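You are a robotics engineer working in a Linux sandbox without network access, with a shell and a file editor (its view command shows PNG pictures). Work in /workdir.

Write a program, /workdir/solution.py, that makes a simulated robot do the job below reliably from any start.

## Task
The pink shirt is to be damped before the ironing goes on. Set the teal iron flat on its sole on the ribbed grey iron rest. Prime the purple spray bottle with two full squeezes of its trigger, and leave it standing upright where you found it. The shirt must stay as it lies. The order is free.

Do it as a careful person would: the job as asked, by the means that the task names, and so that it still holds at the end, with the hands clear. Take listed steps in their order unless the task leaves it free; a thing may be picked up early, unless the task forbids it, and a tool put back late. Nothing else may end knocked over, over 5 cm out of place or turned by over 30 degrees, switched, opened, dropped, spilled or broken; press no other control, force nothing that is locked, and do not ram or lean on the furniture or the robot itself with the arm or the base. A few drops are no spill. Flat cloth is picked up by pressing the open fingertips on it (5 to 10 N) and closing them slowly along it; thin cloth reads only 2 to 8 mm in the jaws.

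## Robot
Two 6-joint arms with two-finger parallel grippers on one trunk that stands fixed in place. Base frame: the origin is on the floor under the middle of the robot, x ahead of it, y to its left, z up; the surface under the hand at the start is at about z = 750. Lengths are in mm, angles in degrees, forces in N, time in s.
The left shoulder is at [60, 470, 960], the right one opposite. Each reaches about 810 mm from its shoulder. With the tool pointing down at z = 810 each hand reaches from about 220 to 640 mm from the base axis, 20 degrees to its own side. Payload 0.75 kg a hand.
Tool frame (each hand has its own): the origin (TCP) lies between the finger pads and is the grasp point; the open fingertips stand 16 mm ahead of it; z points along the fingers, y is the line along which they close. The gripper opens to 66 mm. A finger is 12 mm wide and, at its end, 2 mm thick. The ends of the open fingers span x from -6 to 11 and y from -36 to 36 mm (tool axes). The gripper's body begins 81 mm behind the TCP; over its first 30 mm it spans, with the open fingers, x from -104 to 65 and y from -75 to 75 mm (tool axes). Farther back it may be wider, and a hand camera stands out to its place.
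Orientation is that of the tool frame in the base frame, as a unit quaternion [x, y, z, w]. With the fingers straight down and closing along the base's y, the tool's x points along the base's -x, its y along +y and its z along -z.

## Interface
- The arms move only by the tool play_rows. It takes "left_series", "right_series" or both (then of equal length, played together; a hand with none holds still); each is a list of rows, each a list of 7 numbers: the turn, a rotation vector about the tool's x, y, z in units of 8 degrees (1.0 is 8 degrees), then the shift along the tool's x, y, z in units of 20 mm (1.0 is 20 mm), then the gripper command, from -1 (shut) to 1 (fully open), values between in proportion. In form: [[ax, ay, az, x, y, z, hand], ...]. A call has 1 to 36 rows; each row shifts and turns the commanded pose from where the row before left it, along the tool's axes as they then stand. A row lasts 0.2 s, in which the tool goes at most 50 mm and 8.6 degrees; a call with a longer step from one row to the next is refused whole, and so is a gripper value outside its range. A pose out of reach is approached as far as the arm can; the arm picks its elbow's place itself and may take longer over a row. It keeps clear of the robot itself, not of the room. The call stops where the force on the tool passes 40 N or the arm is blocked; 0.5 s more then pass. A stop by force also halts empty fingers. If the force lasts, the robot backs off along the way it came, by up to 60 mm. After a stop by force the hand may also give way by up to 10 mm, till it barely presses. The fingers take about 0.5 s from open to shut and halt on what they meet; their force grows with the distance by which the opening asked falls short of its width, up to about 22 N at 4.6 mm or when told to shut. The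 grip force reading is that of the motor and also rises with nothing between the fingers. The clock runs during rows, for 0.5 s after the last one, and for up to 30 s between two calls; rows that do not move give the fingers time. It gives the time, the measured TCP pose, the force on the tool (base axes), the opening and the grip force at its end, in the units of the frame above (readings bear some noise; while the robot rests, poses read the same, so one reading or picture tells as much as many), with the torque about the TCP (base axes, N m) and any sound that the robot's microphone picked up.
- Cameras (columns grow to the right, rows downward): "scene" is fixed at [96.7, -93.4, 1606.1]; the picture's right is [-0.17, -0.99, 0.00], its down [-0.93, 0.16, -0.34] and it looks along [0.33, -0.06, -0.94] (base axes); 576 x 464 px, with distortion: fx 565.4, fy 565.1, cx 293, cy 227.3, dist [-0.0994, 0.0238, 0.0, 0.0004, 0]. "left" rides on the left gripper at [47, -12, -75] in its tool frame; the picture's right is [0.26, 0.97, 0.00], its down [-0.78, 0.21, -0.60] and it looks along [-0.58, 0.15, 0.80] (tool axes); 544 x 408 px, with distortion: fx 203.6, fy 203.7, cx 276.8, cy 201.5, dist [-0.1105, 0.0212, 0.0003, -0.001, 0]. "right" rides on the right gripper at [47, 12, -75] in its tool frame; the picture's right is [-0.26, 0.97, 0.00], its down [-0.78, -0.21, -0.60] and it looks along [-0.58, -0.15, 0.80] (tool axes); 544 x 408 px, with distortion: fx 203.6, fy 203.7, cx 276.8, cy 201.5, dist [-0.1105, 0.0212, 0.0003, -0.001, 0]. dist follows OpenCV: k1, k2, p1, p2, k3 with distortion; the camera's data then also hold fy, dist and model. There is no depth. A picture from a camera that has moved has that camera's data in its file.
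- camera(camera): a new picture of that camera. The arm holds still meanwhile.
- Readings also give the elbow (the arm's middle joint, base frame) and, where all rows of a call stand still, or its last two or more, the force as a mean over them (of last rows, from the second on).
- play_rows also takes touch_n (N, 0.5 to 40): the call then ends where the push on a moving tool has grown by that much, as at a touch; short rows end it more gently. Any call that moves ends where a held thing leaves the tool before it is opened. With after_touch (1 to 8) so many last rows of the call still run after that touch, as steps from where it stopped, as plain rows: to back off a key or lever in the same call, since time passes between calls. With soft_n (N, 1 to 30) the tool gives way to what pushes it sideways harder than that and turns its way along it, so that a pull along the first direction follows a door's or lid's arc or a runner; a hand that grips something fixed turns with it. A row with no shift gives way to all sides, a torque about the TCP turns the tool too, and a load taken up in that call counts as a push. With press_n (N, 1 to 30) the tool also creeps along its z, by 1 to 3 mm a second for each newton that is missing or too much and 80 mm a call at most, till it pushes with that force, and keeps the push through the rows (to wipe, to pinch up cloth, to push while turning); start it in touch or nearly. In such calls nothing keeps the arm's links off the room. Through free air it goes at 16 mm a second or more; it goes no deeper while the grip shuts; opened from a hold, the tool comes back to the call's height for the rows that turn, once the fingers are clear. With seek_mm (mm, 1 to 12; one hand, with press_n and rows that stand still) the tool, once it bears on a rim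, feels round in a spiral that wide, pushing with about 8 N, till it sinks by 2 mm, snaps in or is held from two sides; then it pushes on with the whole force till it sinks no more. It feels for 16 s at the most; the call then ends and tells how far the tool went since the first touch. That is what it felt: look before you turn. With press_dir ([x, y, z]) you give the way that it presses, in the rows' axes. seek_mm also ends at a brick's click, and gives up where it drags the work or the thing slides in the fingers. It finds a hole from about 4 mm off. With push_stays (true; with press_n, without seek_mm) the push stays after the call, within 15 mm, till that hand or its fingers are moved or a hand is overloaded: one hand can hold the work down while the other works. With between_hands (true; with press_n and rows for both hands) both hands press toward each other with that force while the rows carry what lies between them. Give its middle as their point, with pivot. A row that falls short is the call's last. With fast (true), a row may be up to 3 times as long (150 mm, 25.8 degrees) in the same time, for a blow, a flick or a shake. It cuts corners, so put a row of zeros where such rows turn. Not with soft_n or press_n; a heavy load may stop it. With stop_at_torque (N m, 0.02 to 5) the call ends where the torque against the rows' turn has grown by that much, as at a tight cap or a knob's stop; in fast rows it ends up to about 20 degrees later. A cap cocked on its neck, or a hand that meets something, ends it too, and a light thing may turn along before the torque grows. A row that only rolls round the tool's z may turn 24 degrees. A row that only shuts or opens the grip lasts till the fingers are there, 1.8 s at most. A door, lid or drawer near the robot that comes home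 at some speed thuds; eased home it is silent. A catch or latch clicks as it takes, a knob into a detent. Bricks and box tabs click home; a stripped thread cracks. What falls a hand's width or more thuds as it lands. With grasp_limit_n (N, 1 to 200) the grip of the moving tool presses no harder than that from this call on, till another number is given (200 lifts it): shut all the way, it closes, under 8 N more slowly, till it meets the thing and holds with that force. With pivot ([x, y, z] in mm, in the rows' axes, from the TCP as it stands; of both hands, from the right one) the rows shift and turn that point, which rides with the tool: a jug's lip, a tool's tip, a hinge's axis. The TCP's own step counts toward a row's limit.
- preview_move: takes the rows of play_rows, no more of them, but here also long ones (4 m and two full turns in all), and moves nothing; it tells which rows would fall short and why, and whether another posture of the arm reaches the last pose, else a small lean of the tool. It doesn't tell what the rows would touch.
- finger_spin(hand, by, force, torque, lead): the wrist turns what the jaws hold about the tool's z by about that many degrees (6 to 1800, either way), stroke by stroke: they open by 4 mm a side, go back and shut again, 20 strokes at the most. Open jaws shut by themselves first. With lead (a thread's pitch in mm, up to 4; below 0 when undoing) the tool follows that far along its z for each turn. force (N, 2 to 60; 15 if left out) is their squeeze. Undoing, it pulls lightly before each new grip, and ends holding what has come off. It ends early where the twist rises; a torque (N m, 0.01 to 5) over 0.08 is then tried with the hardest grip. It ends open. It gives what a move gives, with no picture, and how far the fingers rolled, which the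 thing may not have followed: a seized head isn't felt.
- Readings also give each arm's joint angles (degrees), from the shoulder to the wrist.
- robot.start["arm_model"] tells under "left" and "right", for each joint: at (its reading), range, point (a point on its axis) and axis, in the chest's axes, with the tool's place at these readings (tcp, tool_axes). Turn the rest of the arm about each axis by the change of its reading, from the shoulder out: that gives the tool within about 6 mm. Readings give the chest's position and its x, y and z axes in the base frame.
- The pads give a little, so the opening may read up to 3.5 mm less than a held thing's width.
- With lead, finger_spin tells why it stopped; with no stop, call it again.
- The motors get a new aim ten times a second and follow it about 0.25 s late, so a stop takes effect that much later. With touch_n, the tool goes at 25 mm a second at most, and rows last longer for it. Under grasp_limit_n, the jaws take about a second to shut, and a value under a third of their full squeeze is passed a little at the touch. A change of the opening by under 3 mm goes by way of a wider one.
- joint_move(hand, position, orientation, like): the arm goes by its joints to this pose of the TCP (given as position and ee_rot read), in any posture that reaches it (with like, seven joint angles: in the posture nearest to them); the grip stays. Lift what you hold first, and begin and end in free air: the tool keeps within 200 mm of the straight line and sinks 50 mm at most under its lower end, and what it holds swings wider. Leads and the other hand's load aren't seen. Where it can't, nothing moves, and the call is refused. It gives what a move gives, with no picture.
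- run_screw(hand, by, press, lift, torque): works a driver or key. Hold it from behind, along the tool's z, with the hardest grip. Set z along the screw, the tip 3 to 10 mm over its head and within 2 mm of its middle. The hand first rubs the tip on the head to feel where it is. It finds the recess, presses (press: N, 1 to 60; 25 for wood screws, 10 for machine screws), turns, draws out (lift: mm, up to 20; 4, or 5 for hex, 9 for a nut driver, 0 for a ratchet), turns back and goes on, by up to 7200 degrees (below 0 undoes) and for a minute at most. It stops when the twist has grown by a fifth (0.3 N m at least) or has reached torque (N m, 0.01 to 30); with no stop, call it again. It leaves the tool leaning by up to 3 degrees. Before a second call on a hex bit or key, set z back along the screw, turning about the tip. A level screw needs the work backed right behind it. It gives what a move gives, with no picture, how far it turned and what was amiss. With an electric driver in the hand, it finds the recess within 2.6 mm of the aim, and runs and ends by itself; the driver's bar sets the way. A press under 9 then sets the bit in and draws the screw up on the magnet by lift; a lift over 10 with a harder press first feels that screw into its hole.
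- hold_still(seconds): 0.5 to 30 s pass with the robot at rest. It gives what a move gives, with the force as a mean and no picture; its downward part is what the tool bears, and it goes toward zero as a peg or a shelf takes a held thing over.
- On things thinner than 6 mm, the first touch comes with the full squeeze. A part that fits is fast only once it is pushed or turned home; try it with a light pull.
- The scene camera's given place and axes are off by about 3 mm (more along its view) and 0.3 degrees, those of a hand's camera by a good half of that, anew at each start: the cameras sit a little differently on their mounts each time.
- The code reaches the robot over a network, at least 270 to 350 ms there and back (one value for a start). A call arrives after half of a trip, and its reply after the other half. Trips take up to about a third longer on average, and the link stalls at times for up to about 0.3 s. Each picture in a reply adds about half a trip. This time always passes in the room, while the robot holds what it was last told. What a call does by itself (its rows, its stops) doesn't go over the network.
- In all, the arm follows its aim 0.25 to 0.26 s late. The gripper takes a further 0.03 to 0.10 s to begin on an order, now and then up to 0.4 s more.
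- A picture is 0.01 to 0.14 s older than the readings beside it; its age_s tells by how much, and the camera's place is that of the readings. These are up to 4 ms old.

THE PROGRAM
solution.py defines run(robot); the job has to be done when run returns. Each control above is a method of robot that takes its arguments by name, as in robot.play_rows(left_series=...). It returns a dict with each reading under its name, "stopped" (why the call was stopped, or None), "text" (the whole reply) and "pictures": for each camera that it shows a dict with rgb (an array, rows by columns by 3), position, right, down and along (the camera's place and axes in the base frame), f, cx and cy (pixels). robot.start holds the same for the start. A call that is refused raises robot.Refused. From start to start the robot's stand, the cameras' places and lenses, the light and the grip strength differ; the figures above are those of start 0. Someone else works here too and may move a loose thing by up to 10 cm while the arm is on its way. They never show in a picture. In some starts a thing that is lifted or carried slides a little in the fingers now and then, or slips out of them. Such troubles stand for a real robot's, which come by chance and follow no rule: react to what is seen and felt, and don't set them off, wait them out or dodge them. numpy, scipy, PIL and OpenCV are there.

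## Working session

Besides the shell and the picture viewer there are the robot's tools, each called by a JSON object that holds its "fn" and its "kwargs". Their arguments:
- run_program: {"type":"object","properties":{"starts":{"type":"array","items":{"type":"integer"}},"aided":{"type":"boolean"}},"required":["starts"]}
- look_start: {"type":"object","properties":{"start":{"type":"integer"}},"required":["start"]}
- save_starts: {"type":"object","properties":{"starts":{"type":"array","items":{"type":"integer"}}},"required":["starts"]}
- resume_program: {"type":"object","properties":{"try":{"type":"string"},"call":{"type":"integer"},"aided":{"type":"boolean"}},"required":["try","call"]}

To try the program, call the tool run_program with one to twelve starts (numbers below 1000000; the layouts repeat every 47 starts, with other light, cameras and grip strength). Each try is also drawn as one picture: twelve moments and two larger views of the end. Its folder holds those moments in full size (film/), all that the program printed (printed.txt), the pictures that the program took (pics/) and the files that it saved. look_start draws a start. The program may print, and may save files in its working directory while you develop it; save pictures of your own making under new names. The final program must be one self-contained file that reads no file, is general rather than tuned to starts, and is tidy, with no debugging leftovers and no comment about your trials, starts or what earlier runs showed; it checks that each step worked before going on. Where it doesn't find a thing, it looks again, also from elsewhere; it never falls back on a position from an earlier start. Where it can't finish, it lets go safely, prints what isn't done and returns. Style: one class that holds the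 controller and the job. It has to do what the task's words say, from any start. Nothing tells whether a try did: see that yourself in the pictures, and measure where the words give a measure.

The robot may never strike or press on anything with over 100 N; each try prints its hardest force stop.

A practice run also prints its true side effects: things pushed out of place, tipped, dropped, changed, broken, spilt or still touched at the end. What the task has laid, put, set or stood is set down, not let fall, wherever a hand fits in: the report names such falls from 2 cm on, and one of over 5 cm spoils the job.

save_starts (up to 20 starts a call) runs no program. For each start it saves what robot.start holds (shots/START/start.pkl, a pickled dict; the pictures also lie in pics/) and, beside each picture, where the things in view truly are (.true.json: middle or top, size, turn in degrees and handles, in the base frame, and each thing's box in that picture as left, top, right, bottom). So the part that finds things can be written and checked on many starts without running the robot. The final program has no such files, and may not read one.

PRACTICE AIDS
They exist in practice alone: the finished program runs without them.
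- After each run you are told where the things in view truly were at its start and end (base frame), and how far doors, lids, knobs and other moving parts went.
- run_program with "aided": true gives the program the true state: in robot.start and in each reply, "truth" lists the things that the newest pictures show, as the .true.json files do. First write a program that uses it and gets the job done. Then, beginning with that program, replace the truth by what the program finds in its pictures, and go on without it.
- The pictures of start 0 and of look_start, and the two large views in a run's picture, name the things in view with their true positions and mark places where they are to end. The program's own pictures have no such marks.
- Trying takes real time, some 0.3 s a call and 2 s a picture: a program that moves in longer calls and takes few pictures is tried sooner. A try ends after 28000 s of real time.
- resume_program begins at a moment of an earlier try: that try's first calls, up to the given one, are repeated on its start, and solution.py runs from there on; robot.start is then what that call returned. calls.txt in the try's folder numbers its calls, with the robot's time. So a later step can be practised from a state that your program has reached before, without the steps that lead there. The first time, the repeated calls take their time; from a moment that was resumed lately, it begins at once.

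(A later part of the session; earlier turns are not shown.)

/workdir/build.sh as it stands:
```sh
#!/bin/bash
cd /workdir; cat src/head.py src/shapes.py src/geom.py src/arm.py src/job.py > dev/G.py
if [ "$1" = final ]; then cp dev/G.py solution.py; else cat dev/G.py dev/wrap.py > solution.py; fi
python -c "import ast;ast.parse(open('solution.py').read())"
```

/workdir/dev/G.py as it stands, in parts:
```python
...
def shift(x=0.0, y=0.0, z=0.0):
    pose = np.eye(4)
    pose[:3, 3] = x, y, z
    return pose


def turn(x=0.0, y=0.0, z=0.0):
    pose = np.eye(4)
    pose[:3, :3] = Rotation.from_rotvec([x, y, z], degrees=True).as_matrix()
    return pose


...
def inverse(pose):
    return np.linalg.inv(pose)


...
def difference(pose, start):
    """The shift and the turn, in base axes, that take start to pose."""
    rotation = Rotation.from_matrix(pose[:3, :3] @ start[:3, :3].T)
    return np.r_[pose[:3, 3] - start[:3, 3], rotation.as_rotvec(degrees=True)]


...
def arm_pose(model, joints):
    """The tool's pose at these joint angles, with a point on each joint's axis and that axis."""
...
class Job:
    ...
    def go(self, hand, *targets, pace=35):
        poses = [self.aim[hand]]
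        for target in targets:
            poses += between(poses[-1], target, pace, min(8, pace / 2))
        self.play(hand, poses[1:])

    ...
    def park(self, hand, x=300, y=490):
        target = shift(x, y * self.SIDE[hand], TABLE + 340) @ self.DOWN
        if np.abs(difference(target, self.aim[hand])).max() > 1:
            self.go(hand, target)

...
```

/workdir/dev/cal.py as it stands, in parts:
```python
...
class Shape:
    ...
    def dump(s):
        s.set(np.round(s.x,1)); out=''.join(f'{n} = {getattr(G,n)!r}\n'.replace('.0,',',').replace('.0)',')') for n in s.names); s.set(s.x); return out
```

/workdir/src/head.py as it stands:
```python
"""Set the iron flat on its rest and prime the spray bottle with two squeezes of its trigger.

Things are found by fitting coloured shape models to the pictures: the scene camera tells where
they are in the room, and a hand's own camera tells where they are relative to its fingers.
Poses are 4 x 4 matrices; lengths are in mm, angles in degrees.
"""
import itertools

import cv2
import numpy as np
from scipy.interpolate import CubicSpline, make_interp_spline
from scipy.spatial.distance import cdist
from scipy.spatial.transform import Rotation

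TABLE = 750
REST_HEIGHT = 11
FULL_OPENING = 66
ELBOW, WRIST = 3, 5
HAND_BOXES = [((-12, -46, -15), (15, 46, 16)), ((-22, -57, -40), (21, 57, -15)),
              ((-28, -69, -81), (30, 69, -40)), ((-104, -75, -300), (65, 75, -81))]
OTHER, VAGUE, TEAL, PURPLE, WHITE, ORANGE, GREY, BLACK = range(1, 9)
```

```bash
cd /workdir && ls runs; cat runs/010_start1/printed.txt | cut -c1-260 | head -150
```

```text
003_start4
004_start6
005_start6
006_start9
007_start6
008_start6
009_start6
010_start0
010_start1
  . 3.1 park<overviews<survey l n12 [ 299.   492.5 1083.2] F [  0   0 -11] w 66.1 0.0 [ -6.  -21.6 107.4   0.8  95.4  -6.1]  I[560, -7, 817] y179 t6 z745 B[550, 108, 862] y-90 t0 R[460, -130, 755] y-90 t0 trig -0.0 
  . 6.0 park<overviews<survey r n10 [ 301.8 -485.4 1084.3] F [ 6  0 -3] w 66.2 0.0 [ -4.3 -21.4 107.    0.7  95.2  -4.3]  I[560, -7, 817] y179 t6 z745 R[460, -130, 755] y-90 t0 trig -0.0 
PIC 0 scene overviews<survey  I[560, -7, 817] y179 t6 z745 R[460, -130, 755] y-90 t0 trig -0.0
   search 4 [553.1 105.  750. ] yaw 89.9 tilt 0.0 share 0.84
   search 3 [557.3  -1.  759.1] yaw 178.6 tilt 5.8 share 0.91
   search 7 [ 463.1 -123.3  750. ] yaw 90.0 tilt 0.0 share 0.80
PREVIEW every row is in reach
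PLAN right [-28.  32. 180.] 10 [ 463.1 -128.3  761. ] yaw 90.0 tilt 0.0
  . 15.8 take_iron<move_iron r n18 [540.7 -40.3 948.8] F [4 3 4] w 66.2 0.1 [42.2 37.1 63.8 -2.  41.5 54.3]  I[560, -7, 817] y179 t6 z745 B[550, 108, 862] y-90 t0 R[460, -130, 755] y-90 t0 trig -0.0 
PIC 1 right take_iron<move_iron  I[560, -7, 817] y179 t6 z745 B[550, 108, 862] y-90 t0 R[460, -130, 755] y-90 t0 trig -0.0
   track [549.8  -4.5 761.4] yaw 176.0 tilt 8.3 share 0.82 change [-7.6 -3.5  2.3  2.1  2.2 -2.8]
  . 18.2 settle<take_iron<move_iron r n5 [557.9 -29.4 887.8] F [-18 -16   1] w 66.2 0.0 [41.4 46.1 58.6  0.6 39.4 55. ]  I[560, -7, 817] y179 t6 z745 B[550, 108, 862] y-90 t0 R[460, -130, 755] y-90 t0 trig -0.0 
  . 19.3 settle<take_iron<move_iron r n1 [560.8 -27.7 894. ] F [-15 -14   2] w 66.2 0.1 [41.3 46.2 57.3  0.8 40.2 55. ]  I[560, -7, 817] y179 t6 z745 B[550, 108, 862] y-90 t0 R[460, -130, 755] y-90 t0 trig -0.0 
   settled [ 0.4 -1.   1.7  0.3 -0.5 -0.6] lag [ 1.5 -1.4 -2.3  0.1 -0.  -0.3]
PIC 2 right take_iron<move_iron  I[560, -7, 817] y179 t6 z745 B[550, 108, 862] y-90 t0 R[460, -130, 755] y-90 t0 trig -0.0
   track [550.7  -5.4 761.3] yaw 176.0 tilt 8.6 share 0.78 change [ 0.9 -1.  -0.1 -0.   0.3  0. ]
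  . 21.6 settle<take_iron<move_iron r n4 [581.6 -12.3 861.4] F [-23 -20   1] w 66.2 0.1 [41.1 55.3 46.3  0.6 41.7 55.5]  I[560, -7, 817] y179 t6 z745 B[550, 108, 862] y-90 t0 R[460, -130, 755] y-90 t0 trig -0.0 
   settled [ 1.2  0.6 -1.8  0.  -0.1 -0.1] lag [ 2.8 -0.8 -4.2  0.2 -0.1 -0.4]
PIC 3 right take_iron<move_iron  I[560, -7, 817] y179 t6 z745 B[550, 108, 862] y-90 t0 R[460, -130, 755] y-90 t0 trig -0.0
   track [550.9  -6.1 761.1] yaw 176.3 tilt 8.3 share 0.72 change [ 0.2 -0.6 -0.2 -0.3 -0.2  0.3]
   settled [ 1.2  0.6 -1.9 -0.3 -0.2  0.2] lag [ 2.8 -0.8 -4.2  0.2 -0.1 -0.4]
  . 24.1 take_iron<move_iron r n4 [582.5 -11.6 861.3] F [-16 -13   1] w 32.1 32.5 [41.1 55.5 46.1  0.6 41.5 55.8]  I[560, -7, 817] y178 t6 z745 B[550, 108, 862] y-90 t0 R[460, -130, 755] y-90 t0 trig -0.0 
  . 25.6 settle<carry_iron<move_iron r n3 [581.3 -15.3 861.5] F [25 26 -4] w 32.1 33.1 [40.9 55.1 46.5  1.2 42.4 55.6]  I[559, -11, 817] y178 t6 z745 B[550, 108, 862] y-90 t0 R[460, -130, 755] y-90 t0 trig -0.0 
  . 27.0 settle<carry_iron<move_iron r n3 [578.9 -21.4 861.8] F [  2   5 -12] w 32.1 32.6 [40.6 54.7 46.4  1.3 44.7 55.9]  I[557, -17, 817] y176 t6 z745 B[550, 108, 862] y-90 t0 R[460, -130, 755] y-90 t0 trig -0.0 
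  . 28.7 settle<carry_iron<move_iron r n3 [581.  -25.7 862. ] F [-20 -17  -4] w 32.1 32.9 [40.2 54.7 46.3  1.2 45.2 55.1]  I[559, -22, 817] y176 t6 z745 B[550, 108, 862] y-90 t0 R[460, -131, 755] y-90 t0 trig -0.0 ['stopped in row 3 (right hand): the force on 
  . 30.1 set_down<move_iron r n3 [582.7 -23.9 861.6] F [13 11  5] w 32.0 33.1 [40.2 54.6 46.9  1.3 43.7 55. ]  I[561, -21, 817] y176 t6 z745 B[550, 108, 862] y-90 t0 R[460, -131, 755] y-90 t0 trig -0.0 
  . 31.6 set_down<move_iron r n3 [583.6 -23.  861.3] F [6 4 9] w 31.9 32.6 [40.2 54.6 47.   1.3 43.1 55. ]  I[562, -20, 817] y177 t6 z745 B[550, 108, 862] y-90 t0 R[460, -130, 755] y-90 t0 trig -0.0 
  . 32.8 move_iron r n2 [583.8 -22.8 861.4] F [-11  -9   1] w 31.9 33.3 [40.2 54.7 47.   1.3 42.9 54.9]  I[562, -20, 817] y177 t6 z745 B[550, 108, 862] y-90 t0 R[460, -130, 755] y-90 t0 trig -0.0 
  . 34.9 move_iron r n4 [583.2 -21.3 861.7] F [1 1 3] w 53.4 0.1 [40.3 54.7 47.   1.6 42.7 54.6]  I[563, -21, 817] y177 t6 z745 B[550, 108, 862] y-90 t0 R[460, -130, 755] y-90 t0 trig -0.0 
  . 37.5 withdraw<move_iron r n9 [538.8 -58.8 925.6] F [19 17 -3] w 53.4 0.1 [40.3 36.8 67.5  1.6 41.3 54.5]  I[563, -21, 817] y177 t6 z745 B[550, 108, 862] y-90 t0 R[460, -130, 755] y-90 t0 trig -0.0 
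  . 39.0 withdraw<move_iron r n3 [539.3 -59.5 999.5] F [ 0  1 -8] w 65.9 0.0 [40.2 35.  56.   1.6 55.5 54.5]  I[563, -21, 817] y177 t6 z745 B[550, 108, 862] y-90 t0 R[460, -130, 755] y-90 t0 trig -0.0 
  . 43.1 park<withdraw<move_iron r n15 [ 302.7 -492.8 1086.2] F [12 -1  6] w 65.9 0.0 [ -6.8 -22.1 107.2   1.7  94.1  -7.3]  I[563, -21, 817] y177 t6 z745 R[460, -130, 755] y-90 t0 trig -0.0 
Setback: stopped in row 3 (right hand): the force on the tool passed its limit at 40 N (the readings are from after the stop); the commanded pose is now the measured one
PIC 4 scene overviews<survey  I[563, -21, 817] y177 t6 z745 R[460, -130, 755] y-90 t0 trig -0.0
   search 4 [553.1 105.  750. ] yaw 89.8 tilt 0.0 share 0.86
   search 3 [560.  -15.4 758.6] yaw 176.6 tilt 5.6 share 0.92
   search 7 [ 463.  -123.5  750. ] yaw 90.0 tilt 0.0 share 0.80
PREVIEW every row is in reach
PLAN right [-24.  32. 180.] 9 [ 463.  -128.5  761. ] yaw 90.0 tilt 0.0
  . 53.1 take_iron<move_iron r n18 [541.2 -49.7 955.8] F [3 1 6] w 65.9 0.0 [42.6 36.2 63.6 -6.7 44.2 57. ]  I[563, -21, 817] y177 t6 z745 B[550, 108, 862] y-90 t0 R[460, -130, 755] y-90 t0 trig -0.0 
PIC 5 right take_iron<move_iron  I[563, -21, 817] y177 t6 z745 B[550, 108, 862] y-90 t0 R[460, -130, 755] y-90 t0 trig -0.0
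   track [552.7 -18.3 760.6] yaw 174.4 tilt 8.2 share 0.83 change [-7.3 -2.9  2.   1.9  2.1 -2.4]
  . 55.8 settle<take_iron<move_iron r n6 [560.5 -38.4 889.9] F [-19 -16  -1] w 65.9 0.0 [41.7 46.5 56.3 -4.4 43.8 57.8]  I[563, -21, 817] y177 t6 z745 B[550, 108, 862] y-90 t0 R[460, -130, 755] y-90 t0 trig -0.0 
  . 56.8 settle<take_iron<move_iron r n1 [563.8 -39.3 893.7] F [-20 -18  -1] w 65.9 0.0 [41.3 46.7 55.4 -3.9 44.5 57.7]  I[563, -21, 817] y177 t6 z745 B[550, 108, 862] y-90 t0 R[460, -130, 755] y-90 t0 trig -0.0 
  . 57.9 settle<take_iron<move_iron r n1 [563.9 -39.7 893.9] F [-9 -8 -1] w 65.9 0.0 [41.3 46.7 55.3 -3.9 44.7 57.6]  I[563, -21, 817] y177 t6 z745 B[550, 108, 862] y-90 t0 R[460, -130, 755] y-90 t0 trig -0.0 
   settled [-0.4 -0.3  2.4  0.4 -0.5 -0.5] lag [ 1.2 -2.2 -5.7 -0.5  0.9 -0.7]
PIC 6 right take_iron<move_iron  I[563, -21, 817] y177 t6 z745 B[550, 108, 862] y-90 t0 R[460, -130, 755] y-90 t0 trig -0.0
   track [553.6 -19.6 760.9] yaw 173.9 tilt 8.1 share 0.81 change [ 0.9 -1.3  0.3  0.1 -0.1 -0.5]
  . 60.2 settle<take_iron<move_iron r n4 [584.6 -26.6 863.1] F [-23 -21   0] w 65.9 0.0 [41.1 54.9 45.8 -4.3 45.2 58.7]  I[563, -21, 817] y177 t6 z745 B[550, 108, 862] y-90 t0 R[460, -130, 755] y-90 t0 trig -0.0 
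  . 61.2 settle<take_iron<move_iron r n1 [584.6 -26.6 861.2] F [-14 -14   2] w 65.9 0.0 [41.1 55.2 45.6 -4.3 45.2 58.7]  I[563, -21, 817] y177 t6 z745 B[550, 108, 862] y-90 t0 R[460, -130, 755] y-90 t0 trig -0.0 
   settled [-0.  -0.3 -1.8 -0.2 -0.2  0.2] lag [  1.2  -2.7 -10.4  -0.7   0.7  -0.5]
PIC 7 right take_iron<move_iron  I[563, -21, 817] y177 t6 z745 B[550, 108, 862] y-90 t0 R[460, -130, 755] y-90 t0 trig -0.0
   track [553.2 -20.  761.5] yaw 174.1 tilt 8.7 share 0.81 change [-0.3 -0.3  0.6  0.1  0.6  0.2]
   settled [ 0.8 -0.6 -1.5 -0.2  0.4  0.4] lag [  1.2  -2.7 -10.4  -0.7   0.7  -0.5]
  . 63.7 take_iron<move_iron r n4 [585.6 -26.  860.9] F [-23 -20   1] w 32.6 32.9 [41.1 55.4 45.4 -4.2 44.9 58.7]  I[563, -21, 816] y176 t6 z745 B[550, 108, 862] y-90 t0 R[460, -130, 755] y-90 t0 trig -0.0 
  . 65.2 settle<carry_iron<move_iron r n3 [583.5 -29.6 861.3] F [26 25 -4] w 32.6 32.7 [40.8 54.9 45.9 -3.7 45.9 58.6]  I[561, -24, 817] y176 t6 z745 B[550, 108, 862] y-90 t0 R[460, -131, 755] y-90 t0 trig -0.0 
  . 66.6 settle<carry_iron<move_iron r n3 [581.2 -36.6 861.6] F [ 14  14 -12] w 32.7 33.0 [40.4 54.4 46.  -3.2 48.2 58.2]  I[559, -31, 817] y174 t6 z745 B[550, 108, 862] y-90 t0 R[460, -131, 755] y-90 t0 trig -0.0 
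  . 68.3 settle<carry_iron<move_iron r n3 [583.4 -39.7 862. ] F [-16 -15  -3] w 32.7 32.7 [40.2 54.4 46.  -3.5 48.3 57.3]  I[561, -35, 817] y175 t6 z745 B[550, 108, 862] y-90 t0 R[460, -131, 755] y-90 t0 trig -0.0 ['stopped in row 3 (right hand): the force on 
  . 69.8 set_down<move_iron r n3 [583.5 -39.6 862. ] F [0 0 4] w 32.7 33.0 [40.2 54.4 46.  -3.4 48.3 57.3]  I[561, -35, 817] y175 t6 z745 B[550, 108, 862] y-90 t0 R[459, -131, 755] y-90 t0 trig -0.0 
  . 71.3 set_down<move_iron r n3 [584.6 -38.6 861.5] F [-20 -18   4] w 32.7 33.1 [40.2 54.5 46.  -3.5 47.7 57.3]  I[562, -34, 817] y175 t6 z745 B[550, 108, 862] y-90 t0 R[460, -131, 755] y-90 t0 trig -0.0 
  . 72.5 move_iron r n2 [584.8 -38.3 861.5] F [-12 -12   1] w 32.7 32.8 [40.2 54.6 45.9 -3.5 47.6 57.3]  I[562, -33, 817] y175 t6 z745 B[550, 108, 862] y-90 t0 R[460, -131, 755] y-90 t0 trig -0.0 
  . 74.6 move_iron r n4 [584.3 -36.8 861.7] F [2 2 2] w 54.0 0.1 [40.3 54.6 45.9 -3.3 47.5 57.1]  I[563, -34, 816] y175 t6 z745 B[550, 108, 862] y-90 t0 R[460, -131, 755] y-90 t0 trig -0.0 
  . 77.2 withdraw<move_iron r n9 [543.5 -69.  927.8] F [20 16 -2] w 54.0 0.0 [40.5 38.1 63.5 -3.5 47.6 57.5]  I[563, -34, 816] y175 t6 z745 B[550, 108, 862] y-90 t0 R[460, -131, 755] y-90 t0 trig -0.0 
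  . 78.7 withdraw<move_iron r n3 [ 540.3  -70.7 1002.1] F [ 0 -1 -8] w 65.8 0.1 [40.7 36.  52.6 -3.3 61.3 56.8]  I[563, -34, 816] y175 t6 z745 B[550, 108, 862] y-90 t0 R[460, -131, 755] y-90 t0 trig -0.0 
  . 82.5 park<withdraw<move_iron r n14 [ 301.8 -493.8 1086.4] F [12 -1  5] w 65.8 0.0 [ -6.9 -22.1 107.2   1.6  94.4  -7. ]  I[563, -34, 816] y175 t6 z745 R[460, -131, 755] y-90 t0 trig -0.0 
Setback: stopped in row 3 (right hand): the force on the tool passed its limit at 40 N (the readings are from after the stop); the commanded pose is now the measured one
PIC 8 scene overviews<survey  I[563, -34, 816] y175 t6 z745 R[460, -131, 755] y-90 t0 trig -0.0
   search 4 [553.1 105.  750. ] yaw 89.9 tilt 0.0 share 0.87
   search 3 [560.9 -27.8 758.6] yaw 174.6 tilt 5.6 share 0.90
   search 7 [ 462.9 -123.8  750. ] yaw 90.0 tilt 0.0 share 0.82
PREVIEW every row is in reach
PLAN right [-20.  32. 180.] 9 [ 462.9 -128.8  761. ] yaw 90.0 tilt 0.0
  . 92.8 take_iron<move_iron r n18 [540.4 -55.3 956.2] F [2 3 6] w 65.8 0.0 [ 43.4  37.4  60.2 -10.9  50.1  59.8]  I[563, -34, 816] y175 t6 z745 B[550, 108, 862] y-90 t0 R[460, -131, 755] y-90 t0 trig -0.0 
PIC 9 right take_iron<move_iron  I[563, -34, 816] y175 t6 z745 B[550, 108, 862] y-90 t0 R[460, -131, 755] y-90 t0 trig -0.0
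   track [552.9 -30.6 759. ] yaw 172.3 tilt 8.2 share 0.80 change [-8.  -2.8  0.4  1.9  2.2 -2.5]
  . 95.4 settle<take_iron<move_iron r n6 [563.9 -46.9 891.3] F [-21 -19  -2] w 65.8 0.1 [41.9 48.  52.2 -8.3 50.  60.6]  I[563, -34, 816] y175 t6 z745 B[550, 108, 862] y-90 t0 R[460, -131, 755] y-90 t0 trig -0.0 
  . 96.5 settle<take_iron<move_iron r n1 [565.2 -48.4 891. ] F [-8 -7 -1] w 65.8 0.0 [41.7 48.1 52.1 -8.1 50.1 60.5]  I[563, -34, 816] y175 t6 z745 B[550, 108, 862] y-90 t0 R[460, -131, 755] y-90 t0 trig -0.0 
  . 97.5 settle<take_iron<move_iron r n1 [564.7 -49.4 890.1] F [11 11  0] w 65.8 0.1 [41.7 48.1 52.2 -8.1 50.2 60.4]  I[563, -34, 816] y175 t6 z745 B[550, 108, 862] y-90 t0 R[460, -131, 755] y-90 t0 trig -0.0 
  . 98.6 settle<take_iron<move_iron r n1 [563.3 -50.9 887.8] F [16 15 -2] w 65.8 0.2 [41.7 48.1 52.4 -8.1 50.7 60.4]  I[563, -34, 816] y175 t6 z745 B[550, 108, 862] y-90 t0 R[460, -131, 755] y-90 t0 trig -0.0 
  . 99.7 settle<take_iron<move_iron r n1 [561.2 -52.5 886.7] F [ 4  5 -5] w 65.8 0.1 [41.7 48.1 52.4 -8.  51.5 60.3]  I[563, -34, 816] y175 t6 z745 B[550, 108, 862] y-90 t0 R[460, -131, 755] y-90 t0 trig -0.0 
  . 100.7 settle<take_iron<move_iron r n1 [563.6 -49.5 890.9] F [24 23 -2] w 65.8 0.1 [41.7 47.5 53.2 -7.9 49.5 60.3]  I[563, -34, 816] y175 t6 z745 B[550, 108, 862] y-90 t0 R[460, -131, 755] y-90 t0 trig -0.0 
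  . 101.8 settle<take_iron<move_iron r n1 [563.4 -49.8 891.1] F [ 7  7 -7] w 65.8 0.1 [41.7 47.5 53.2 -7.8 49.7 60.3]  I[563, -34, 816] y175 t6 z745 B[550, 108, 862] y-90 t0 R[460, -131, 755] y-90 t0 trig -0.0 
  . 103.0 settle<take_iron<move_iron r n1 [563.1 -50.6 894.3] F [ 0 -2 -9] w 65.8 0.1 [41.7 47.3 52.8 -7.8 50.4 60.3]  I[563, -34, 816] y175 t6 z745 B[550, 108, 862] y-90 t0 R[460, -131, 755] y-90 t0 trig -0.0 
   settled [ 0.8  1.   1.6  0.6 -1.  -0. ] lag [ 2.9  0.6 21.9  1.3 -1.4 -0.3]
PIC 10 right take_iron<move_iron  I[563, -34, 816] y175 t6 z745 B[550, 108, 862] y-90 t0 R[460, -131, 755] y-90 t0 trig -0.0
   track [554.8 -31.9 760.4] yaw 171.9 tilt 7.5 share 0.82 change [ 1.9 -1.3  1.4 -0.1 -0.7 -0.4]
  . 105.2 settle<take_iron<move_iron r n4 [584.1 -36.6 890.1] F [-22 -19   0] w 65.8 0.1 [41.6 52.1 45.8 -9.1 49.  61.4]  I[563, -34, 816] y175 t6 z745 B[550, 108, 862] y-90 t0 R[460, -131, 755] y-90 t0 trig -0.0 
  . 106.7 settle<take_iron<move_iron r n3 [586.5 -37.  865.2] F [-22 -20   0] w 65.8 0.0 [41.5 55.1 44.5 -9.2 48.7 61.3]  I[563, -34, 816] y175 t6 z745 B[550, 108, 862] y-90 t0 R[460, -131, 755] y-90 t0 trig -0.0 
  . 107.8 settle<take_iron<move_iron r n1 [586.3 -37.6 860. ] F [7 7 4] w 65.8 0.1 [41.4 55.3 45.1 -9.3 48.  61.2]  I[563, -34, 816] y175 t6 z745 B[550, 108, 862] y-90 t0 R[460, -131, 755] y-90 t0 trig -0.0 
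   settled [-1.4 -1.8 -0.8 -0.3  0.7 -0.1] lag [ 0.9 -5.4 -8.4 -0.3  0.5 -0.3]
PIC 11 right take_iron<move_iron  I[563, -34, 816] y175 t6 z745 B[550, 108, 862] y-90 t0 R[460, -131, 755] y-90 t0 trig -0.0
   track [553.8 -32.6 760.9] yaw 171.6 tilt 8.6 share 0.82 change [-1.  -0.8  0.5 -0.1  1.1 -0.3]
  . 109.4 settle<take_iron<move_iron r n1 [585.  -42.1 858.7] F [-23 -19   0] w 65.8 0.0 [41.  55.4 44.5 -8.  50.  60.6]  I[563, -34, 816] y175 t6 z745 B[550, 108, 862] y-90 t0 R[460, -131, 755] y-90 t0 trig -0.0 
   settled [ 0.8  1.9  0.4 -0.   0.   0. ] lag [ 1.7 -3.5 -7.9 -0.3  0.6 -0.2]
  . 111.3 take_iron<move_iron r n4 [584.8 -41.1 858.9] F [-21 -17   1] w 31.4 32.9 [41.  55.6 44.2 -7.9 50.1 60.5]  I[564, -36, 817] y174 t6 z745 B[550, 108, 862] y-90 t0 R[460, -131, 755] y-90 t0 trig -0.0 
  . 112.7 settle<carry_iron<move_iron r n3 [583.4 -45.7 858.6] F [26 25 -4] w 31.0 32.7 [40.7 55.1 44.7 -7.3 50.9 59.9]  I[562, -41, 817] y174 t6 z745 B[550, 108, 862] y-90 t0 R[459, -131, 755] y-90 t0 trig -0.0 
  . 114.2 settle<carry_iron<move_iron r n3 [581.4 -54.9 858.7] F [ -4  -2 -13] w 30.9 32.6 [40.1 54.8 44.4 -6.7 54.  58.7]  I[560, -51, 817] y173 t6 z745 B[550, 108, 862] y-90 t0 R[459, -131, 755] y-90 t0 trig -0.0 
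  . 115.9 settle<carry_iron<move_iron r n3 [583.5 -56.  858.6] F [-9 -8 -2] w 30.9 32.3 [39.9 54.9 44.4 -6.6 53.6 58.6]  I[563, -52, 816] y173 t6 z745 B[550, 108, 862] y-90 t0 R[459, -131, 755] y-90 t0 trig -0.0 ['stopped in row 3 (right hand): the force on th
  . 117.4 set_down<move_iron r n3 [584.4 -55.6 858.5] F [-6 -5  2] w 31.2 33.3 [39.9 54.9 44.6 -6.8 52.9 58.8]  I[564, -52, 816] y173 t6 z745 B[550, 108, 862] y-90 t0 R[459, -131, 755] y-90 t0 trig -0.0 
  . 118.8 set_down<move_iron r n3 [586.5 -53.9 857.8] F [7 6 7] w 31.2 32.6 [39.9 55.  44.7 -6.9 51.9 58.9]  I[565, -50, 816] y174 t5 z745 B[550, 108, 862] y-90 t0 R[459, -131, 755] y-90 t0 trig -0.0 
  . 120.1 move_iron r n2 [586.5 -53.8 857.9] F [-24 -22  -3] w 30.9 32.9 [40.  55.  44.7 -7.  51.9 59. ]  I[566, -50, 816] y174 t5 z745 B[550, 108, 862] y-90 t0 R[459, -131, 755] y-90 t0 trig -0.0 
  . 122.1 move_iron r n4 [587.1 -53.  857.9] F [5 4 2] w 54.3 0.0 [40.  55.  44.8 -6.9 51.4 58.8]  I[568, -51, 816] y173 t6 z745 B[550, 108, 862] y-90 t0 R[459, -131, 755] y-90 t0 trig -0.0 
  . 124.8 withdraw<move_iron r n9 [543.6 -77.1 926.7] F [22 16 -2] w 54.3 0.0 [41.  39.  61.2 -7.4 52.3 59.9]  I[568, -51, 816] y173 t6 z745 B[550, 108, 862] y-90 t0 R[459, -131, 755] y-90 t0 trig -0.0 
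  . 126.2 withdraw<move_iron r n3 [ 542.4  -78.4 1001.5] F [ 0 -1 -9] w 66.0 0.0 [41.  38.1 48.2 -6.5 67.  58.1]  I[568, -51, 816] y173 t6 z745 B[550, 108, 862] y-90 t0 R[459, -131, 755] y-90 t0 trig -0.0 
  . 129.9 park<withdraw<move_iron r n14 [ 301.7 -494.9 1084.6] F [12  0  6] w 66.0 0.0 [ -7.3 -22.5 107.8   1.8  93.7  -7.5]  I[568, -51, 816] y173 t6 z745 R[459, -131, 755] y-90 t0 trig -0.0 
Setback: stopped in row 3 (right hand): the force on the tool passed its limit at 40 N (the readings are from after the stop); the commanded pose is now the measured one
PIC 12 scene overviews<survey  I[568, -51, 816] y173 t6 z745 R[459, -131, 755] y-90 t0 trig -0.0
   search 4 [553.1 105.  750. ] yaw 89.9 tilt 0.0 share 0.86
   search 3 [564.9 -44.1 758.6] yaw 172.6 tilt 5.7 share 0.90
   search 7 [ 462.9 -124.3  750. ] yaw 90.0 tilt 0.0 share 0.86
PREVIEW every row is in reach
PLAN right [-20.  28. 180.] 9 [ 462.9 -129.3  761. ] yaw 90.0 tilt 0.0
  . 139.3 take_iron<move_iron r n17 [550.8 -72.1 960. ] F [3 3 7] w 66.0 0.1 [40.5 37.7 58.1 -5.7 53.4 55.5]  I[568, -51, 816] y173 t6 z745 B[550, 108, 862] y-90 t0 R[459, -131, 755] y-90 t0 trig -0.0 
PIC 13 right take_iron<move_iron  I[568, -51, 816] y173 t6 z745 B[550, 108, 862] y-90 t0 R[459, -131, 755] y-90 t0 trig -0.0
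   track [557.1 -46.1 759.1] yaw 170.3 tilt 8.2 share 0.79 change [-7.9 -2.   0.4  1.8  2.1 -2.5]
  . 142.0 settle<take_iron<move_iron r n6 [567.8 -68.2 891. ] F [-21 -16  -1] w 66.0 0.0 [39.2 46.8 53.6 -3.6 51.9 57.1]  I[568, -51, 816] y173 t6 z745 B[550, 108, 862] y-90 t0 R[459, -131, 755] y-90 t0 trig -0.0 
  . 143.1 settle<take_iron<move_iron r n1 [570.4 -66.4 895.7] F [-23 -18  -2] w 66.0 0.0 [39.2 47.3 51.9 -3.5 52.9 57.1]  I[568, -51, 816] y173 t6 z745 B[550, 108, 862] y-90 t0 R[459, -131, 755] y-90 t0 trig -0.0 
   settled [-0.4 -0.2  1.3  0.5 -0.4 -0.2] lag [ 1.  -0.8 -8.6 -0.3  1.1 -0.6]
PIC 14 right take_iron<move_iron  I[568, -51, 816] y173 t6 z745 B[550, 108, 862] y-90 t0 R[459, -131, 755] y-90 t0 trig -0.0
   track [559.  -48.  760.5] yaw 170.1 tilt 7.6 share 0.82 change [ 2.  -1.9  1.4 -0.2 -0.6 -0.1]
  . 145.5 settle<take_iron<move_iron r n4 [589.4 -56.4 858.8] F [-23 -19   1] w 66.0 0.0 [38.9 54.9 44.7 -3.7 51.7 57.4]  I[568, -51, 816] y173 t6 z745 B[550, 108, 862] y-90 t0 R[459, -131, 755] y-90 t0 trig -0.0 
   settled [-0.4 -0.1  0.5 -0.2 -0.3  0.2] lag [ 0.6 -0.9 -8.1 -0.5  0.8 -0.4]
PIC 15 right take_iron<move_iron  I[568, -51, 816] y173 t6 z745 B[550, 108, 862] y-90 t0 R[459, -131, 755] y-90 t0 trig -0.0
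   track [557.2 -47.8 761.3] yaw 170.1 tilt 8.3 share 0.81 change [-1.8  0.3  0.8  0.4  0.5 -0. ]
   settled [-1.4 -0.6  1.   0.3  0.2  0.2] lag [ 0.6 -0.9 -8.1 -0.5  0.8 -0.4]
  . 148.0 take_iron<move_iron r n4 [590.5 -55.6 858.9] F [-25 -19   0] w 31.5 32.7 [38.8 55.4 43.7 -3.6 52.2 57.3]  I[568, -50, 816] y173 t6 z745 B[550, 108, 862] y-90 t0 R[459, -131, 755] y-90 t0 trig -0.0 
  . 149.5 settle<carry_iron<move_iron r n3 [588.9 -59.8 858.8] F [27 24 -5] w 31.4 32.8 [38.5 55.1 43.9 -3.  53.3 56.9]  I[566, -54, 816] y172 t6 z745 B[550, 108, 862] y-90 t0 R[459, -131, 755] y-90 t0 trig -0.0 
  . 151.0 settle<carry_iron<move_iron r n3 [585.  -66.6 859. ] F [  0   2 -13] w 31.4 33.0 [38.3 54.7 44.  -3.  55.6 56.4]  I[563, -62, 816] y172 t6 z745 B[550, 108, 862] y-90 t0 R[459, -131, 755] y-90 t0 trig -0.0 
  . 152.4 settle<carry_iron<move_iron r n3 [588.8 -68.8 860.8] F [ 10   8 -16] w 31.0 32.9 [37.9 54.7 43.9 -3.  55.3 55.9]  I[567, -64, 818] y172 t5 z749 B[550, 108, 862] y-90 t0 R[459, -131, 755] y-90 t0 trig -0.0 
  . 154.1 settle<carry_iron<move_iron r n3 [589.3 -69.  859.2] F [-16 -13  -4] w 31.0 33.3 [37.9 55.  43.6 -3.  55.5 56.4]  I[567, -64, 817] y171 t5 z747 B[550, 108, 862] y-90 t0 R[459, -131, 755] y-90 t0 trig -0.0 ['stopped in row 3 (right hand): the force on
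  . 155.6 set_down<move_iron r n3 [590.9 -67.9 858.5] F [11  8  3] w 30.8 32.9 [37.9 55.  44.  -3.1 54.4 56.5]  I[568, -63, 816] y172 t5 z746 B[550, 108, 862] y-90 t0 R[459, -131, 755] y-90 t0 trig -0.0 
  . 157.0 set_down<move_iron r n3 [592.  -66.8 856.4] F [20 16  8] w 30.3 33.0 [37.9 54.8 45.1 -3.2 52.6 56.7]  I[569, -63, 816] y172 t5 z746 B[550, 108, 862] y-90 t0 R[459, -131, 755] y-90 t0 trig -0.0 
  . 158.3 move_iron r n2 [591.9 -66.8 856.5] F [-3 -2  0] w 30.2 33.1 [37.9 54.7 45.1 -3.2 52.6 56.8]  I[569, -63, 816] y172 t5 z746 B[550, 108, 862] y-90 t0 R[459, -131, 755] y-90 t0 trig -0.0 
  . 160.6 move_iron r n4 [592.5 -66.3 856.7] F [-10  -8  -2] w 54.4 0.1 [37.9 54.7 45.2 -3.2 52.2 56.8]  I[571, -63, 816] y171 t6 z745 B[550, 108, 862] y-90 t0 R[459, -131, 755] y-90 t0 trig -0.0 
  . 163.2 withdraw<move_iron r n9 [553.9 -92.4 931.1] F [22 17 -1] w 54.4 0.1 [38.3 38.9 60.1 -3.6 54.1 57.2]  I[571, -63, 816] y171 t6 z745 B[550, 108, 862] y-90 t0 R[459, -131, 755] y-90 t0 trig -0.0 
  . 164.7 withdraw<move_iron r n3 [ 552.4  -93.3 1005.5] F [ 1  0 -8] w 66.2 0.1 [38.4 38.4 46.6 -3.2 68.8 56.4]  I[571, -63, 816] y171 t6 z745 B[550, 108, 862] y-90 t0 R[459, -131, 755] y-90 t0 trig -0.0 
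  . 168.4 park<withdraw<move_iron r n14 [ 301.5 -492.5 1085.5] F [13 -1  6] w 66.2 0.0 [ -7.  -22.6 107.7   2.   93.8  -6.9]  I[571, -63, 816] y171 t6 z745 R[459, -131, 755] y-90 t0 trig -0.0 
Setback: stopped in row 3 (right hand): the force on the tool passed its limit at 40 N (the readings are from after the stop); the commanded pose is now the measured one
PIC 16 scene overviews<survey  I[571, -63, 816] y171 t6 z745 R[459, -131, 755] y-90 t0 trig -0.0
   search 4 [553.1 105.  750. ] yaw 89.9 tilt 0.0 share 0.86
   search 3 [568.6 -56.9 758.6] yaw 171.3 tilt 5.6 share 0.90
   search 7 [ 462.8 -124.8  750. ] yaw 90.0 tilt 0.0 share 0.86
PREVIEW every row is in reach
PLAN ('left', 1, 0)
  . 175.7 prime_bottle l n15 [440.4 114.7 900.9] F [-6 12  6] w 66.1 0.1 [  64.    40.7  104.  -107.1   77.3  146. ]  I[571, -63, 816] y171 t6 z745 B[550, 108, 862] y-90 t0 R[459, -131, 755] y-90 t0 trig -0.0 
PIC 17 left prime_bottle  I[571, -63, 816] y171 t6 z745 B[550, 108, 862] y-90 t0 R[459, -131, 755] y-90 t0 trig -0.0
   track [538.  100.8 743.6] yaw 88.8 tilt 3.6 share 0.93 change [-15.1  -4.2  -6.4   1.8   3.2  -1.1]
      jaws in bottle [ 16.6 106.4 151.3  -2.3   1.5   6.1] off [0. 0. 0.]
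  . 178.8 settle<prime_bottle l n8 [483.2 107.  895.8] F [-9 13  6] w 66.1 0.0 [  59.3   43.3   97.5 -109.5   71.4  142. ]  I[571, -63, 816] y171 t6 z745 B[550, 108, 862] y-90 t0 R[459, -131, 755] y-90 t0 trig -0.0 
   settled [-1.5 -0.7  1.4  0.6  0.4 -0.2] lag [ 1.6 -4.9  0.5  0.2 -0.3 -0.3]
```

View /workdir/start0/pics/000_scene.png

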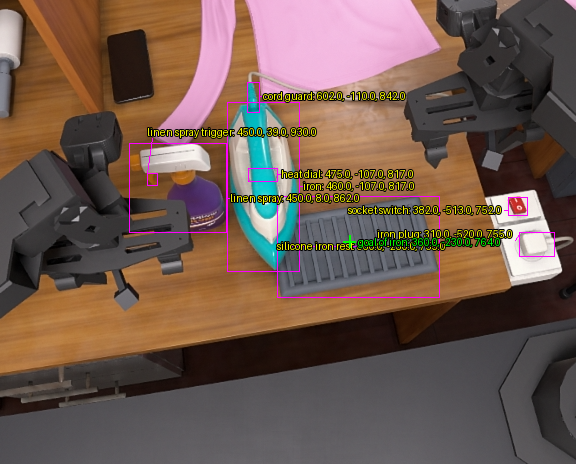

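```bash
cd /workdir && python - <<'E'
import pickle, numpy as np
s=pickle.load(open('shots/1/start.pkl','rb'))
print(s.keys())
for k,v in s['arm_model']['right'].items(): print(k,v)
print(s['text'])
E
cat > dev/e11.py <<'E'

import pickle
np.set_printoptions(precision=2, suppress=True, linewidth=200)
def ik(model, target, joints):
    for _ in range(30):
        pose, points, axes = arm_pose(model, joints)
        error = difference(target, pose) * [1, 1, 1, 3, 3, 3]
        if np.linalg.norm(error) < 0.01: break
        slopes = np.c_[np.radians(np.cross(axes, pose[:3, 3] - points)), 3 * axes]
        step = slopes @ np.linalg.solve(slopes.T @ slopes + 0.01 * np.eye(6), error)
        joints = joints + step * min(1, 20 / np.abs(step).max())
    return joints
def run(robot):
    J = Job(robot); D = []
    rng = np.random.default_rng(1)
    for hand, poses in (("right", [shift(560, -60, 1020) @ turn(x=20) @ turn(y=-25) @ J.DOWN, shift(380, -250, 1000) @ J.DOWN]),
                        ("left", [shift(420, 100, 1080) @ turn(z=-5) @ turn(y=90) @ turn(z=180)@turn(z=180)])):
        J.park("left"); J.park("right")
        model = robot.start["arm_model"][hand]
        for k, P in enumerate(poses):
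            J.go(hand, P)
            q0 = np.array(J.state[hand + "_joint angles"], float)
            C = inverse(J.chest @ arm_pose(model, q0)[0]) @ J.pose(hand)
            fk = lambda q: J.chest @ arm_pose(model, q)[0] @ C
            qa = ik(model, inverse(J.chest) @ J.aim[hand] @ inverse(C), q0)
            base = qa.copy()
            mask = np.array([1, 1, 0, 1, 1, 1, 1])
            seq = list(np.arange(0, 3.1, 0.4)) + list(np.arange(3, -3.1, -0.4)) + list(np.arange(-3, 3.1, 1.0)) + [-3, 3, 0, 0, 0]
            for a in seq:
                qa = base + a * mask * np.array([0.8, 1, 0, -1, 1, 1, 1])
                J.go(hand, fk(qa), pace=12)
                st = {k2: v for k2, v in J.state.items() if k2 not in ("pictures", "truth")}
                D.append((hand, k, qa, J.aim[hand], st))
    pickle.dump((robot.start["arm_model"], J.chest, D), open("id.pkl", "wb"))
E
./build.sh; cat dev/G.py dev/e11.py > solution.py
```

```text
dict_keys(['stopped', 'text', 'time', 'left_position', 'left_ee_rot', 'left_contact_force', 'left_moment', 'left_width', 'left_grasp_force', 'left_joint angles', 'left_elbow', 'right_position', 'right_ee_rot', 'right_contact_force', 'right_moment', 'right_width', 'right_grasp_force', 'right_joint angles', 'right_elbow', 'chest position', 'chest axes', 'pictures', 'arm_model'])
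at [42.23, 13.95, 0.0, 79.81, 0.0, 86.98, 42.15]
range [[-175.0, 175.0], [-104.0, 70.0], [0.0, 0.0], [2.0, 178.0], [-175.0, 175.0], [-105.0, 126.0], [-175.0, 175.0]]
point [[60.0, -470.0, -48.1], [60.0, -470.0, 0.0], [60.0, -470.0, 0.0], [156.3, -382.6, 276.8], [304.1, -248.4, 263.7], [378.0, -181.4, 257.2], [377.0, -182.3, 152.4]]
axis [[0.0, 0.0, 1.0], [-0.6721, 0.7405, 0.0], [0.0, 0.0, 0.0], [-0.6721, 0.7405, 0.0], [0.7389, 0.6706, -0.0655], [-0.6721, 0.7405, 0.0], [-0.0095, -0.0086, -0.9999]]
slides [False, False, False, False, False, False, False]
tcp [376.2, -183.1, 57.4]
tool_axes [[-1.0, -0.0006, 0.0087], [-0.0006, 1.0, -0.0086], [-0.0087, -0.0086, -0.9999]]
time: 0.0
left_position: [336.9, 108.3, 977.2]
left_ee_rot: [0.001, 1.0, 0.006, -0.004]
left_contact_force: [-1.3, -0.7, 0.6]
left_moment: [-0.01, 0.03, -0.01]
left_width: 66.1
left_grasp_force: 0.1
left_joint angles: [52.5, 20.6, 0.0, 77.6, 0.0, 82.7, 52.4]
left_elbow: [156.3, 344.4, 1219.6]
right_position: [376.2, -183.2, 1017.5]
right_ee_rot: [0.0, 1.0, -0.004, -0.004]
right_contact_force: [-0.2, -0.5, -0.4]
right_moment: [0.04, -0.08, -0.01]
right_width: 66.2
right_grasp_force: 0.1
right_joint angles: [42.2, 13.9, 0.0, 79.8, 0.0, 87.0, 42.1]
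right_elbow: [154.5, -383.5, 1237.8]
chest position: [-0.1, 0.1, 960.0]
chest axes: [[1.0, -0.0002, 0.0], [0.0002, 1.0, 0.0], [0.0, 0.0, 1.0]]
```

{"fn": "run_program", "kwargs": {"starts": [0,1,4], "aided": true}}

```text
start 0: the program ran to its end; ended at 144 s after 114 calls; force stops 0; side effects: none; picture: runs/011_start0/film.png
truly, at the start (base frame, mm): iron middle [460.0, -107.0, 817.0], turned 179.0 degrees; silicone iron rest middle [360.0, -230.0, 755.0], turned -90.0 degrees; linen spray trigger middle [450.0, 39.0, 930.0], turned to -0.0 degrees (shut 0.0, open 20.0); linen spray middle [450.0, 8.0, 862.0], turned -90.0 degrees; heat dial middle [475.0, -107.0, 817.0], turned to 0.0 degrees (shut 0.0, open 270.0); iron plug middle [310.0, -520.0, 755.0], turned 0.0 degrees; socket switch middle [382.0, -513.0, 752.0], turned to 12.0 degrees (shut -12.0, open 12.0); cord guard middle [602.0, -110.0, 842.0], turned to -10.0 degrees (shut -10.0, open 100.0)
truly, at the end (base frame, mm): iron middle [460.0, -107.0, 817.0], turned 179.0 degrees; silicone iron rest middle [360.0, -230.0, 755.0], turned -90.0 degrees; linen spray trigger middle [450.0, 39.0, 930.0], turned to -0.0 degrees (shut 0.0, open 20.0); linen spray middle [450.0, 8.0, 862.0], turned -90.0 degrees; iron plug middle [310.0, -520.0, 755.0], turned 0.0 degrees; heat dial middle [475.0, -107.0, 817.0], turned to 0.0 degrees (shut 0.0, open 270.0); socket switch middle [382.0, -513.0, 752.0], turned to 12.0 degrees (shut -12.0, open 12.0); cord guard middle [602.0, -110.0, 842.0], turned to -10.0 degrees (shut -10.0, open 100.0)
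truly, parts that move: linen spray trigger turns from 0 (shut) to 20 (open) degrees: -0 at the start, -0 to -0 on the way, -0 at the end; heat dial turns from 0 (shut) to 270 (open) degrees: 0 at the start, 0 to 0 on the way, 0 at the end; socket switch turns from -12 (shut) to 12 (open) degrees: 12 at the start, 12 to 12 on the way, 12 at the end; cord guard turns from -10 (shut) to 100 (open) degrees: -10 at the start, -10 to -10 on the way, -10 at the end

start 1: the program ran to its end; ended at 141 s after 114 calls; force stops 0; side effects: none; picture: runs/011_start1/film.png
truly, at the start (base frame, mm): iron middle [560.0, -7.0, 817.0], turned 179.0 degrees; silicone iron rest middle [460.0, -130.0, 755.0], turned -90.0 degrees; linen spray trigger middle [550.0, 139.0, 930.0], turned to -0.0 degrees (shut 0.0, open 20.0); linen spray middle [550.0, 108.0, 862.0], turned -90.0 degrees; heat dial middle [575.0, -7.0, 817.0], turned to 0.0 degrees (shut 0.0, open 270.0); iron plug middle [410.0, -420.0, 755.0], turned 0.0 degrees; socket switch middle [482.0, -413.0, 752.0], turned to 12.0 degrees (shut -12.0, open 12.0); cord guard middle [702.0, -10.0, 842.0], turned to -10.0 degrees (shut -10.0, open 100.0)
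truly, at the end (base frame, mm): iron middle [560.0, -7.0, 817.0], turned 179.0 degrees; silicone iron rest middle [460.0, -130.0, 755.0], turned -90.0 degrees; linen spray trigger middle [550.0, 139.0, 930.0], turned to -0.0 degrees (shut 0.0, open 20.0); linen spray middle [550.0, 108.0, 862.0], turned -90.0 degrees; heat dial middle [575.0, -7.0, 817.0], turned to 0.0 degrees (shut 0.0, open 270.0); iron plug middle [410.0, -420.0, 755.0], turned 0.0 degrees; cord guard middle [702.0, -10.0, 842.0], turned to -10.0 degrees (shut -10.0, open 100.0); socket switch middle [482.0, -413.0, 752.0], turned to 12.0 degrees (shut -12.0, open 12.0)
truly, parts that move: linen spray trigger turns from 0 (shut) to 20 (open) degrees: -0 at the start, -0 to -0 on the way, -0 at the end; heat dial turns from 0 (shut) to 270 (open) degrees: 0 at the start, 0 to 0 on the way, 0 at the end; socket switch turns from -12 (shut) to 12 (open) degrees: 12 at the start, 12 to 12 on the way, 12 at the end; cord guard turns from -10 (shut) to 100 (open) degrees: -10 at the start, -10 to -10 on the way, -10 at the end

start 4: the program ran to its end; ended at 143 s after 114 calls; force stops 0; side effects: none; picture: runs/011_start4/film.png
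truly, at the start (base frame, mm): iron middle [510.0, -57.0, 817.0], turned 179.0 degrees; silicone iron rest middle [410.0, -180.0, 755.0], turned -90.0 degrees; linen spray trigger middle [500.0, 89.0, 930.0], turned to -0.0 degrees (shut 0.0, open 20.0); linen spray middle [500.0, 58.0, 862.0], turned -90.0 degrees; heat dial middle [525.0, -57.0, 817.0], turned to 0.0 degrees (shut 0.0, open 270.0); cord guard middle [652.0, -60.0, 842.0], turned to -10.0 degrees (shut -10.0, open 100.0); iron plug middle [360.0, -470.0, 755.0], turned 0.0 degrees
truly, at the end (base frame, mm): iron middle [510.0, -57.0, 817.0], turned 179.0 degrees; silicone iron rest middle [410.0, -180.0, 755.0], turned -90.0 degrees; linen spray trigger middle [500.0, 89.0, 930.0], turned to -0.0 degrees (shut 0.0, open 20.0); linen spray middle [500.0, 58.0, 862.0], turned -90.0 degrees; heat dial middle [525.0, -57.0, 817.0], turned to 0.0 degrees (shut 0.0, open 270.0); iron plug middle [360.0, -470.0, 755.0], turned 0.0 degrees; socket switch middle [432.0, -463.0, 752.0], turned to 12.0 degrees (shut -12.0, open 12.0); cord guard middle [652.0, -60.0, 842.0], turned to -10.0 degrees (shut -10.0, open 100.0)
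truly, parts that move: linen spray trigger turns from 0 (shut) to 20 (open) degrees: -0 at the start, -0 to -0 on the way, -0 at the end; heat dial turns from 0 (shut) to 270 (open) degrees: 0 at the start, 0 to 0 on the way, 0 at the end; cord guard turns from -10 (shut) to 100 (open) degrees: -10 at the start, -10 to -10 on the way, -10 at the end; socket switch turns from -12 (shut) to 12 (open) degrees: 12 at the start, 12 to 12 on the way, 12 at the end
```

```bash
cd /workdir && cat > dev/id1.py <<'E'
import sys; sys.path.insert(0,'dev')
from G import *
import pickle
import matplotlib; matplotlib.use('Agg'); import matplotlib.pyplot as plt
fig,ax=plt.subplots(6,6,figsize=(20,16))
for r,run in enumerate(['011_start0','011_start1','011_start4']):
    models,chest,D=pickle.load(open(f'runs/{run}/id.pkl','rb'))
    for c,(hand,k) in enumerate([('right',0),('right',1),('left',0)]):
        d=[x for x in D if x[0]==hand and x[1]==k]
        qa=np.array([x[2] for x in d]); q=np.array([x[4][hand+'_joint angles'] for x in d])
        tau=[]
        for x,qq in zip(d,q):
            pose,pts,axes=arm_pose(models[hand],qq)
            F=np.array(x[4][hand+'_contact_force']); M=np.array(x[4][hand+'_moment'])
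            tau.append(np.cross(axes,pose[:3,3]-pts)@F/1000+axes@M)
        tau=np.array(tau)
        for i,j in enumerate([0,1,3,4,5,6]):
            ax[r,i].plot(qa[:,j]-qa[0,j],q[:,j]-qa[0,j],'.-'); ax[r,i].grid(True); ax[r,i].set_title(f'{run} j{j}')
            ax[3+r,i].plot(qa[:,j]-q[:,j],tau[:,j],'.'); ax[3+r,i].grid(True)
            p=np.polyfit(qa[:,j]-q[:,j],tau[:,j],1)
            e=qa[:,j]-q[:,j]
            print(run,hand,k,j,'q',q[0,j],'slope Nm/deg %.3f off %.2f'%tuple(p),'lag range %.2f %.2f'%(e.min(),e.max()))
plt.tight_layout(); plt.savefig('view/id.png',dpi=70)
E
python dev/id1.py
```

```text
Traceback (most recent call last):
  File "/workdir/dev/id1.py", line 4, in <module>
    import matplotlib; matplotlib.use('Agg'); import matplotlib.pyplot as plt
    ^^^^^^^^^^^^^^^^^
ModuleNotFoundError: No module named 'matplotlib'
```

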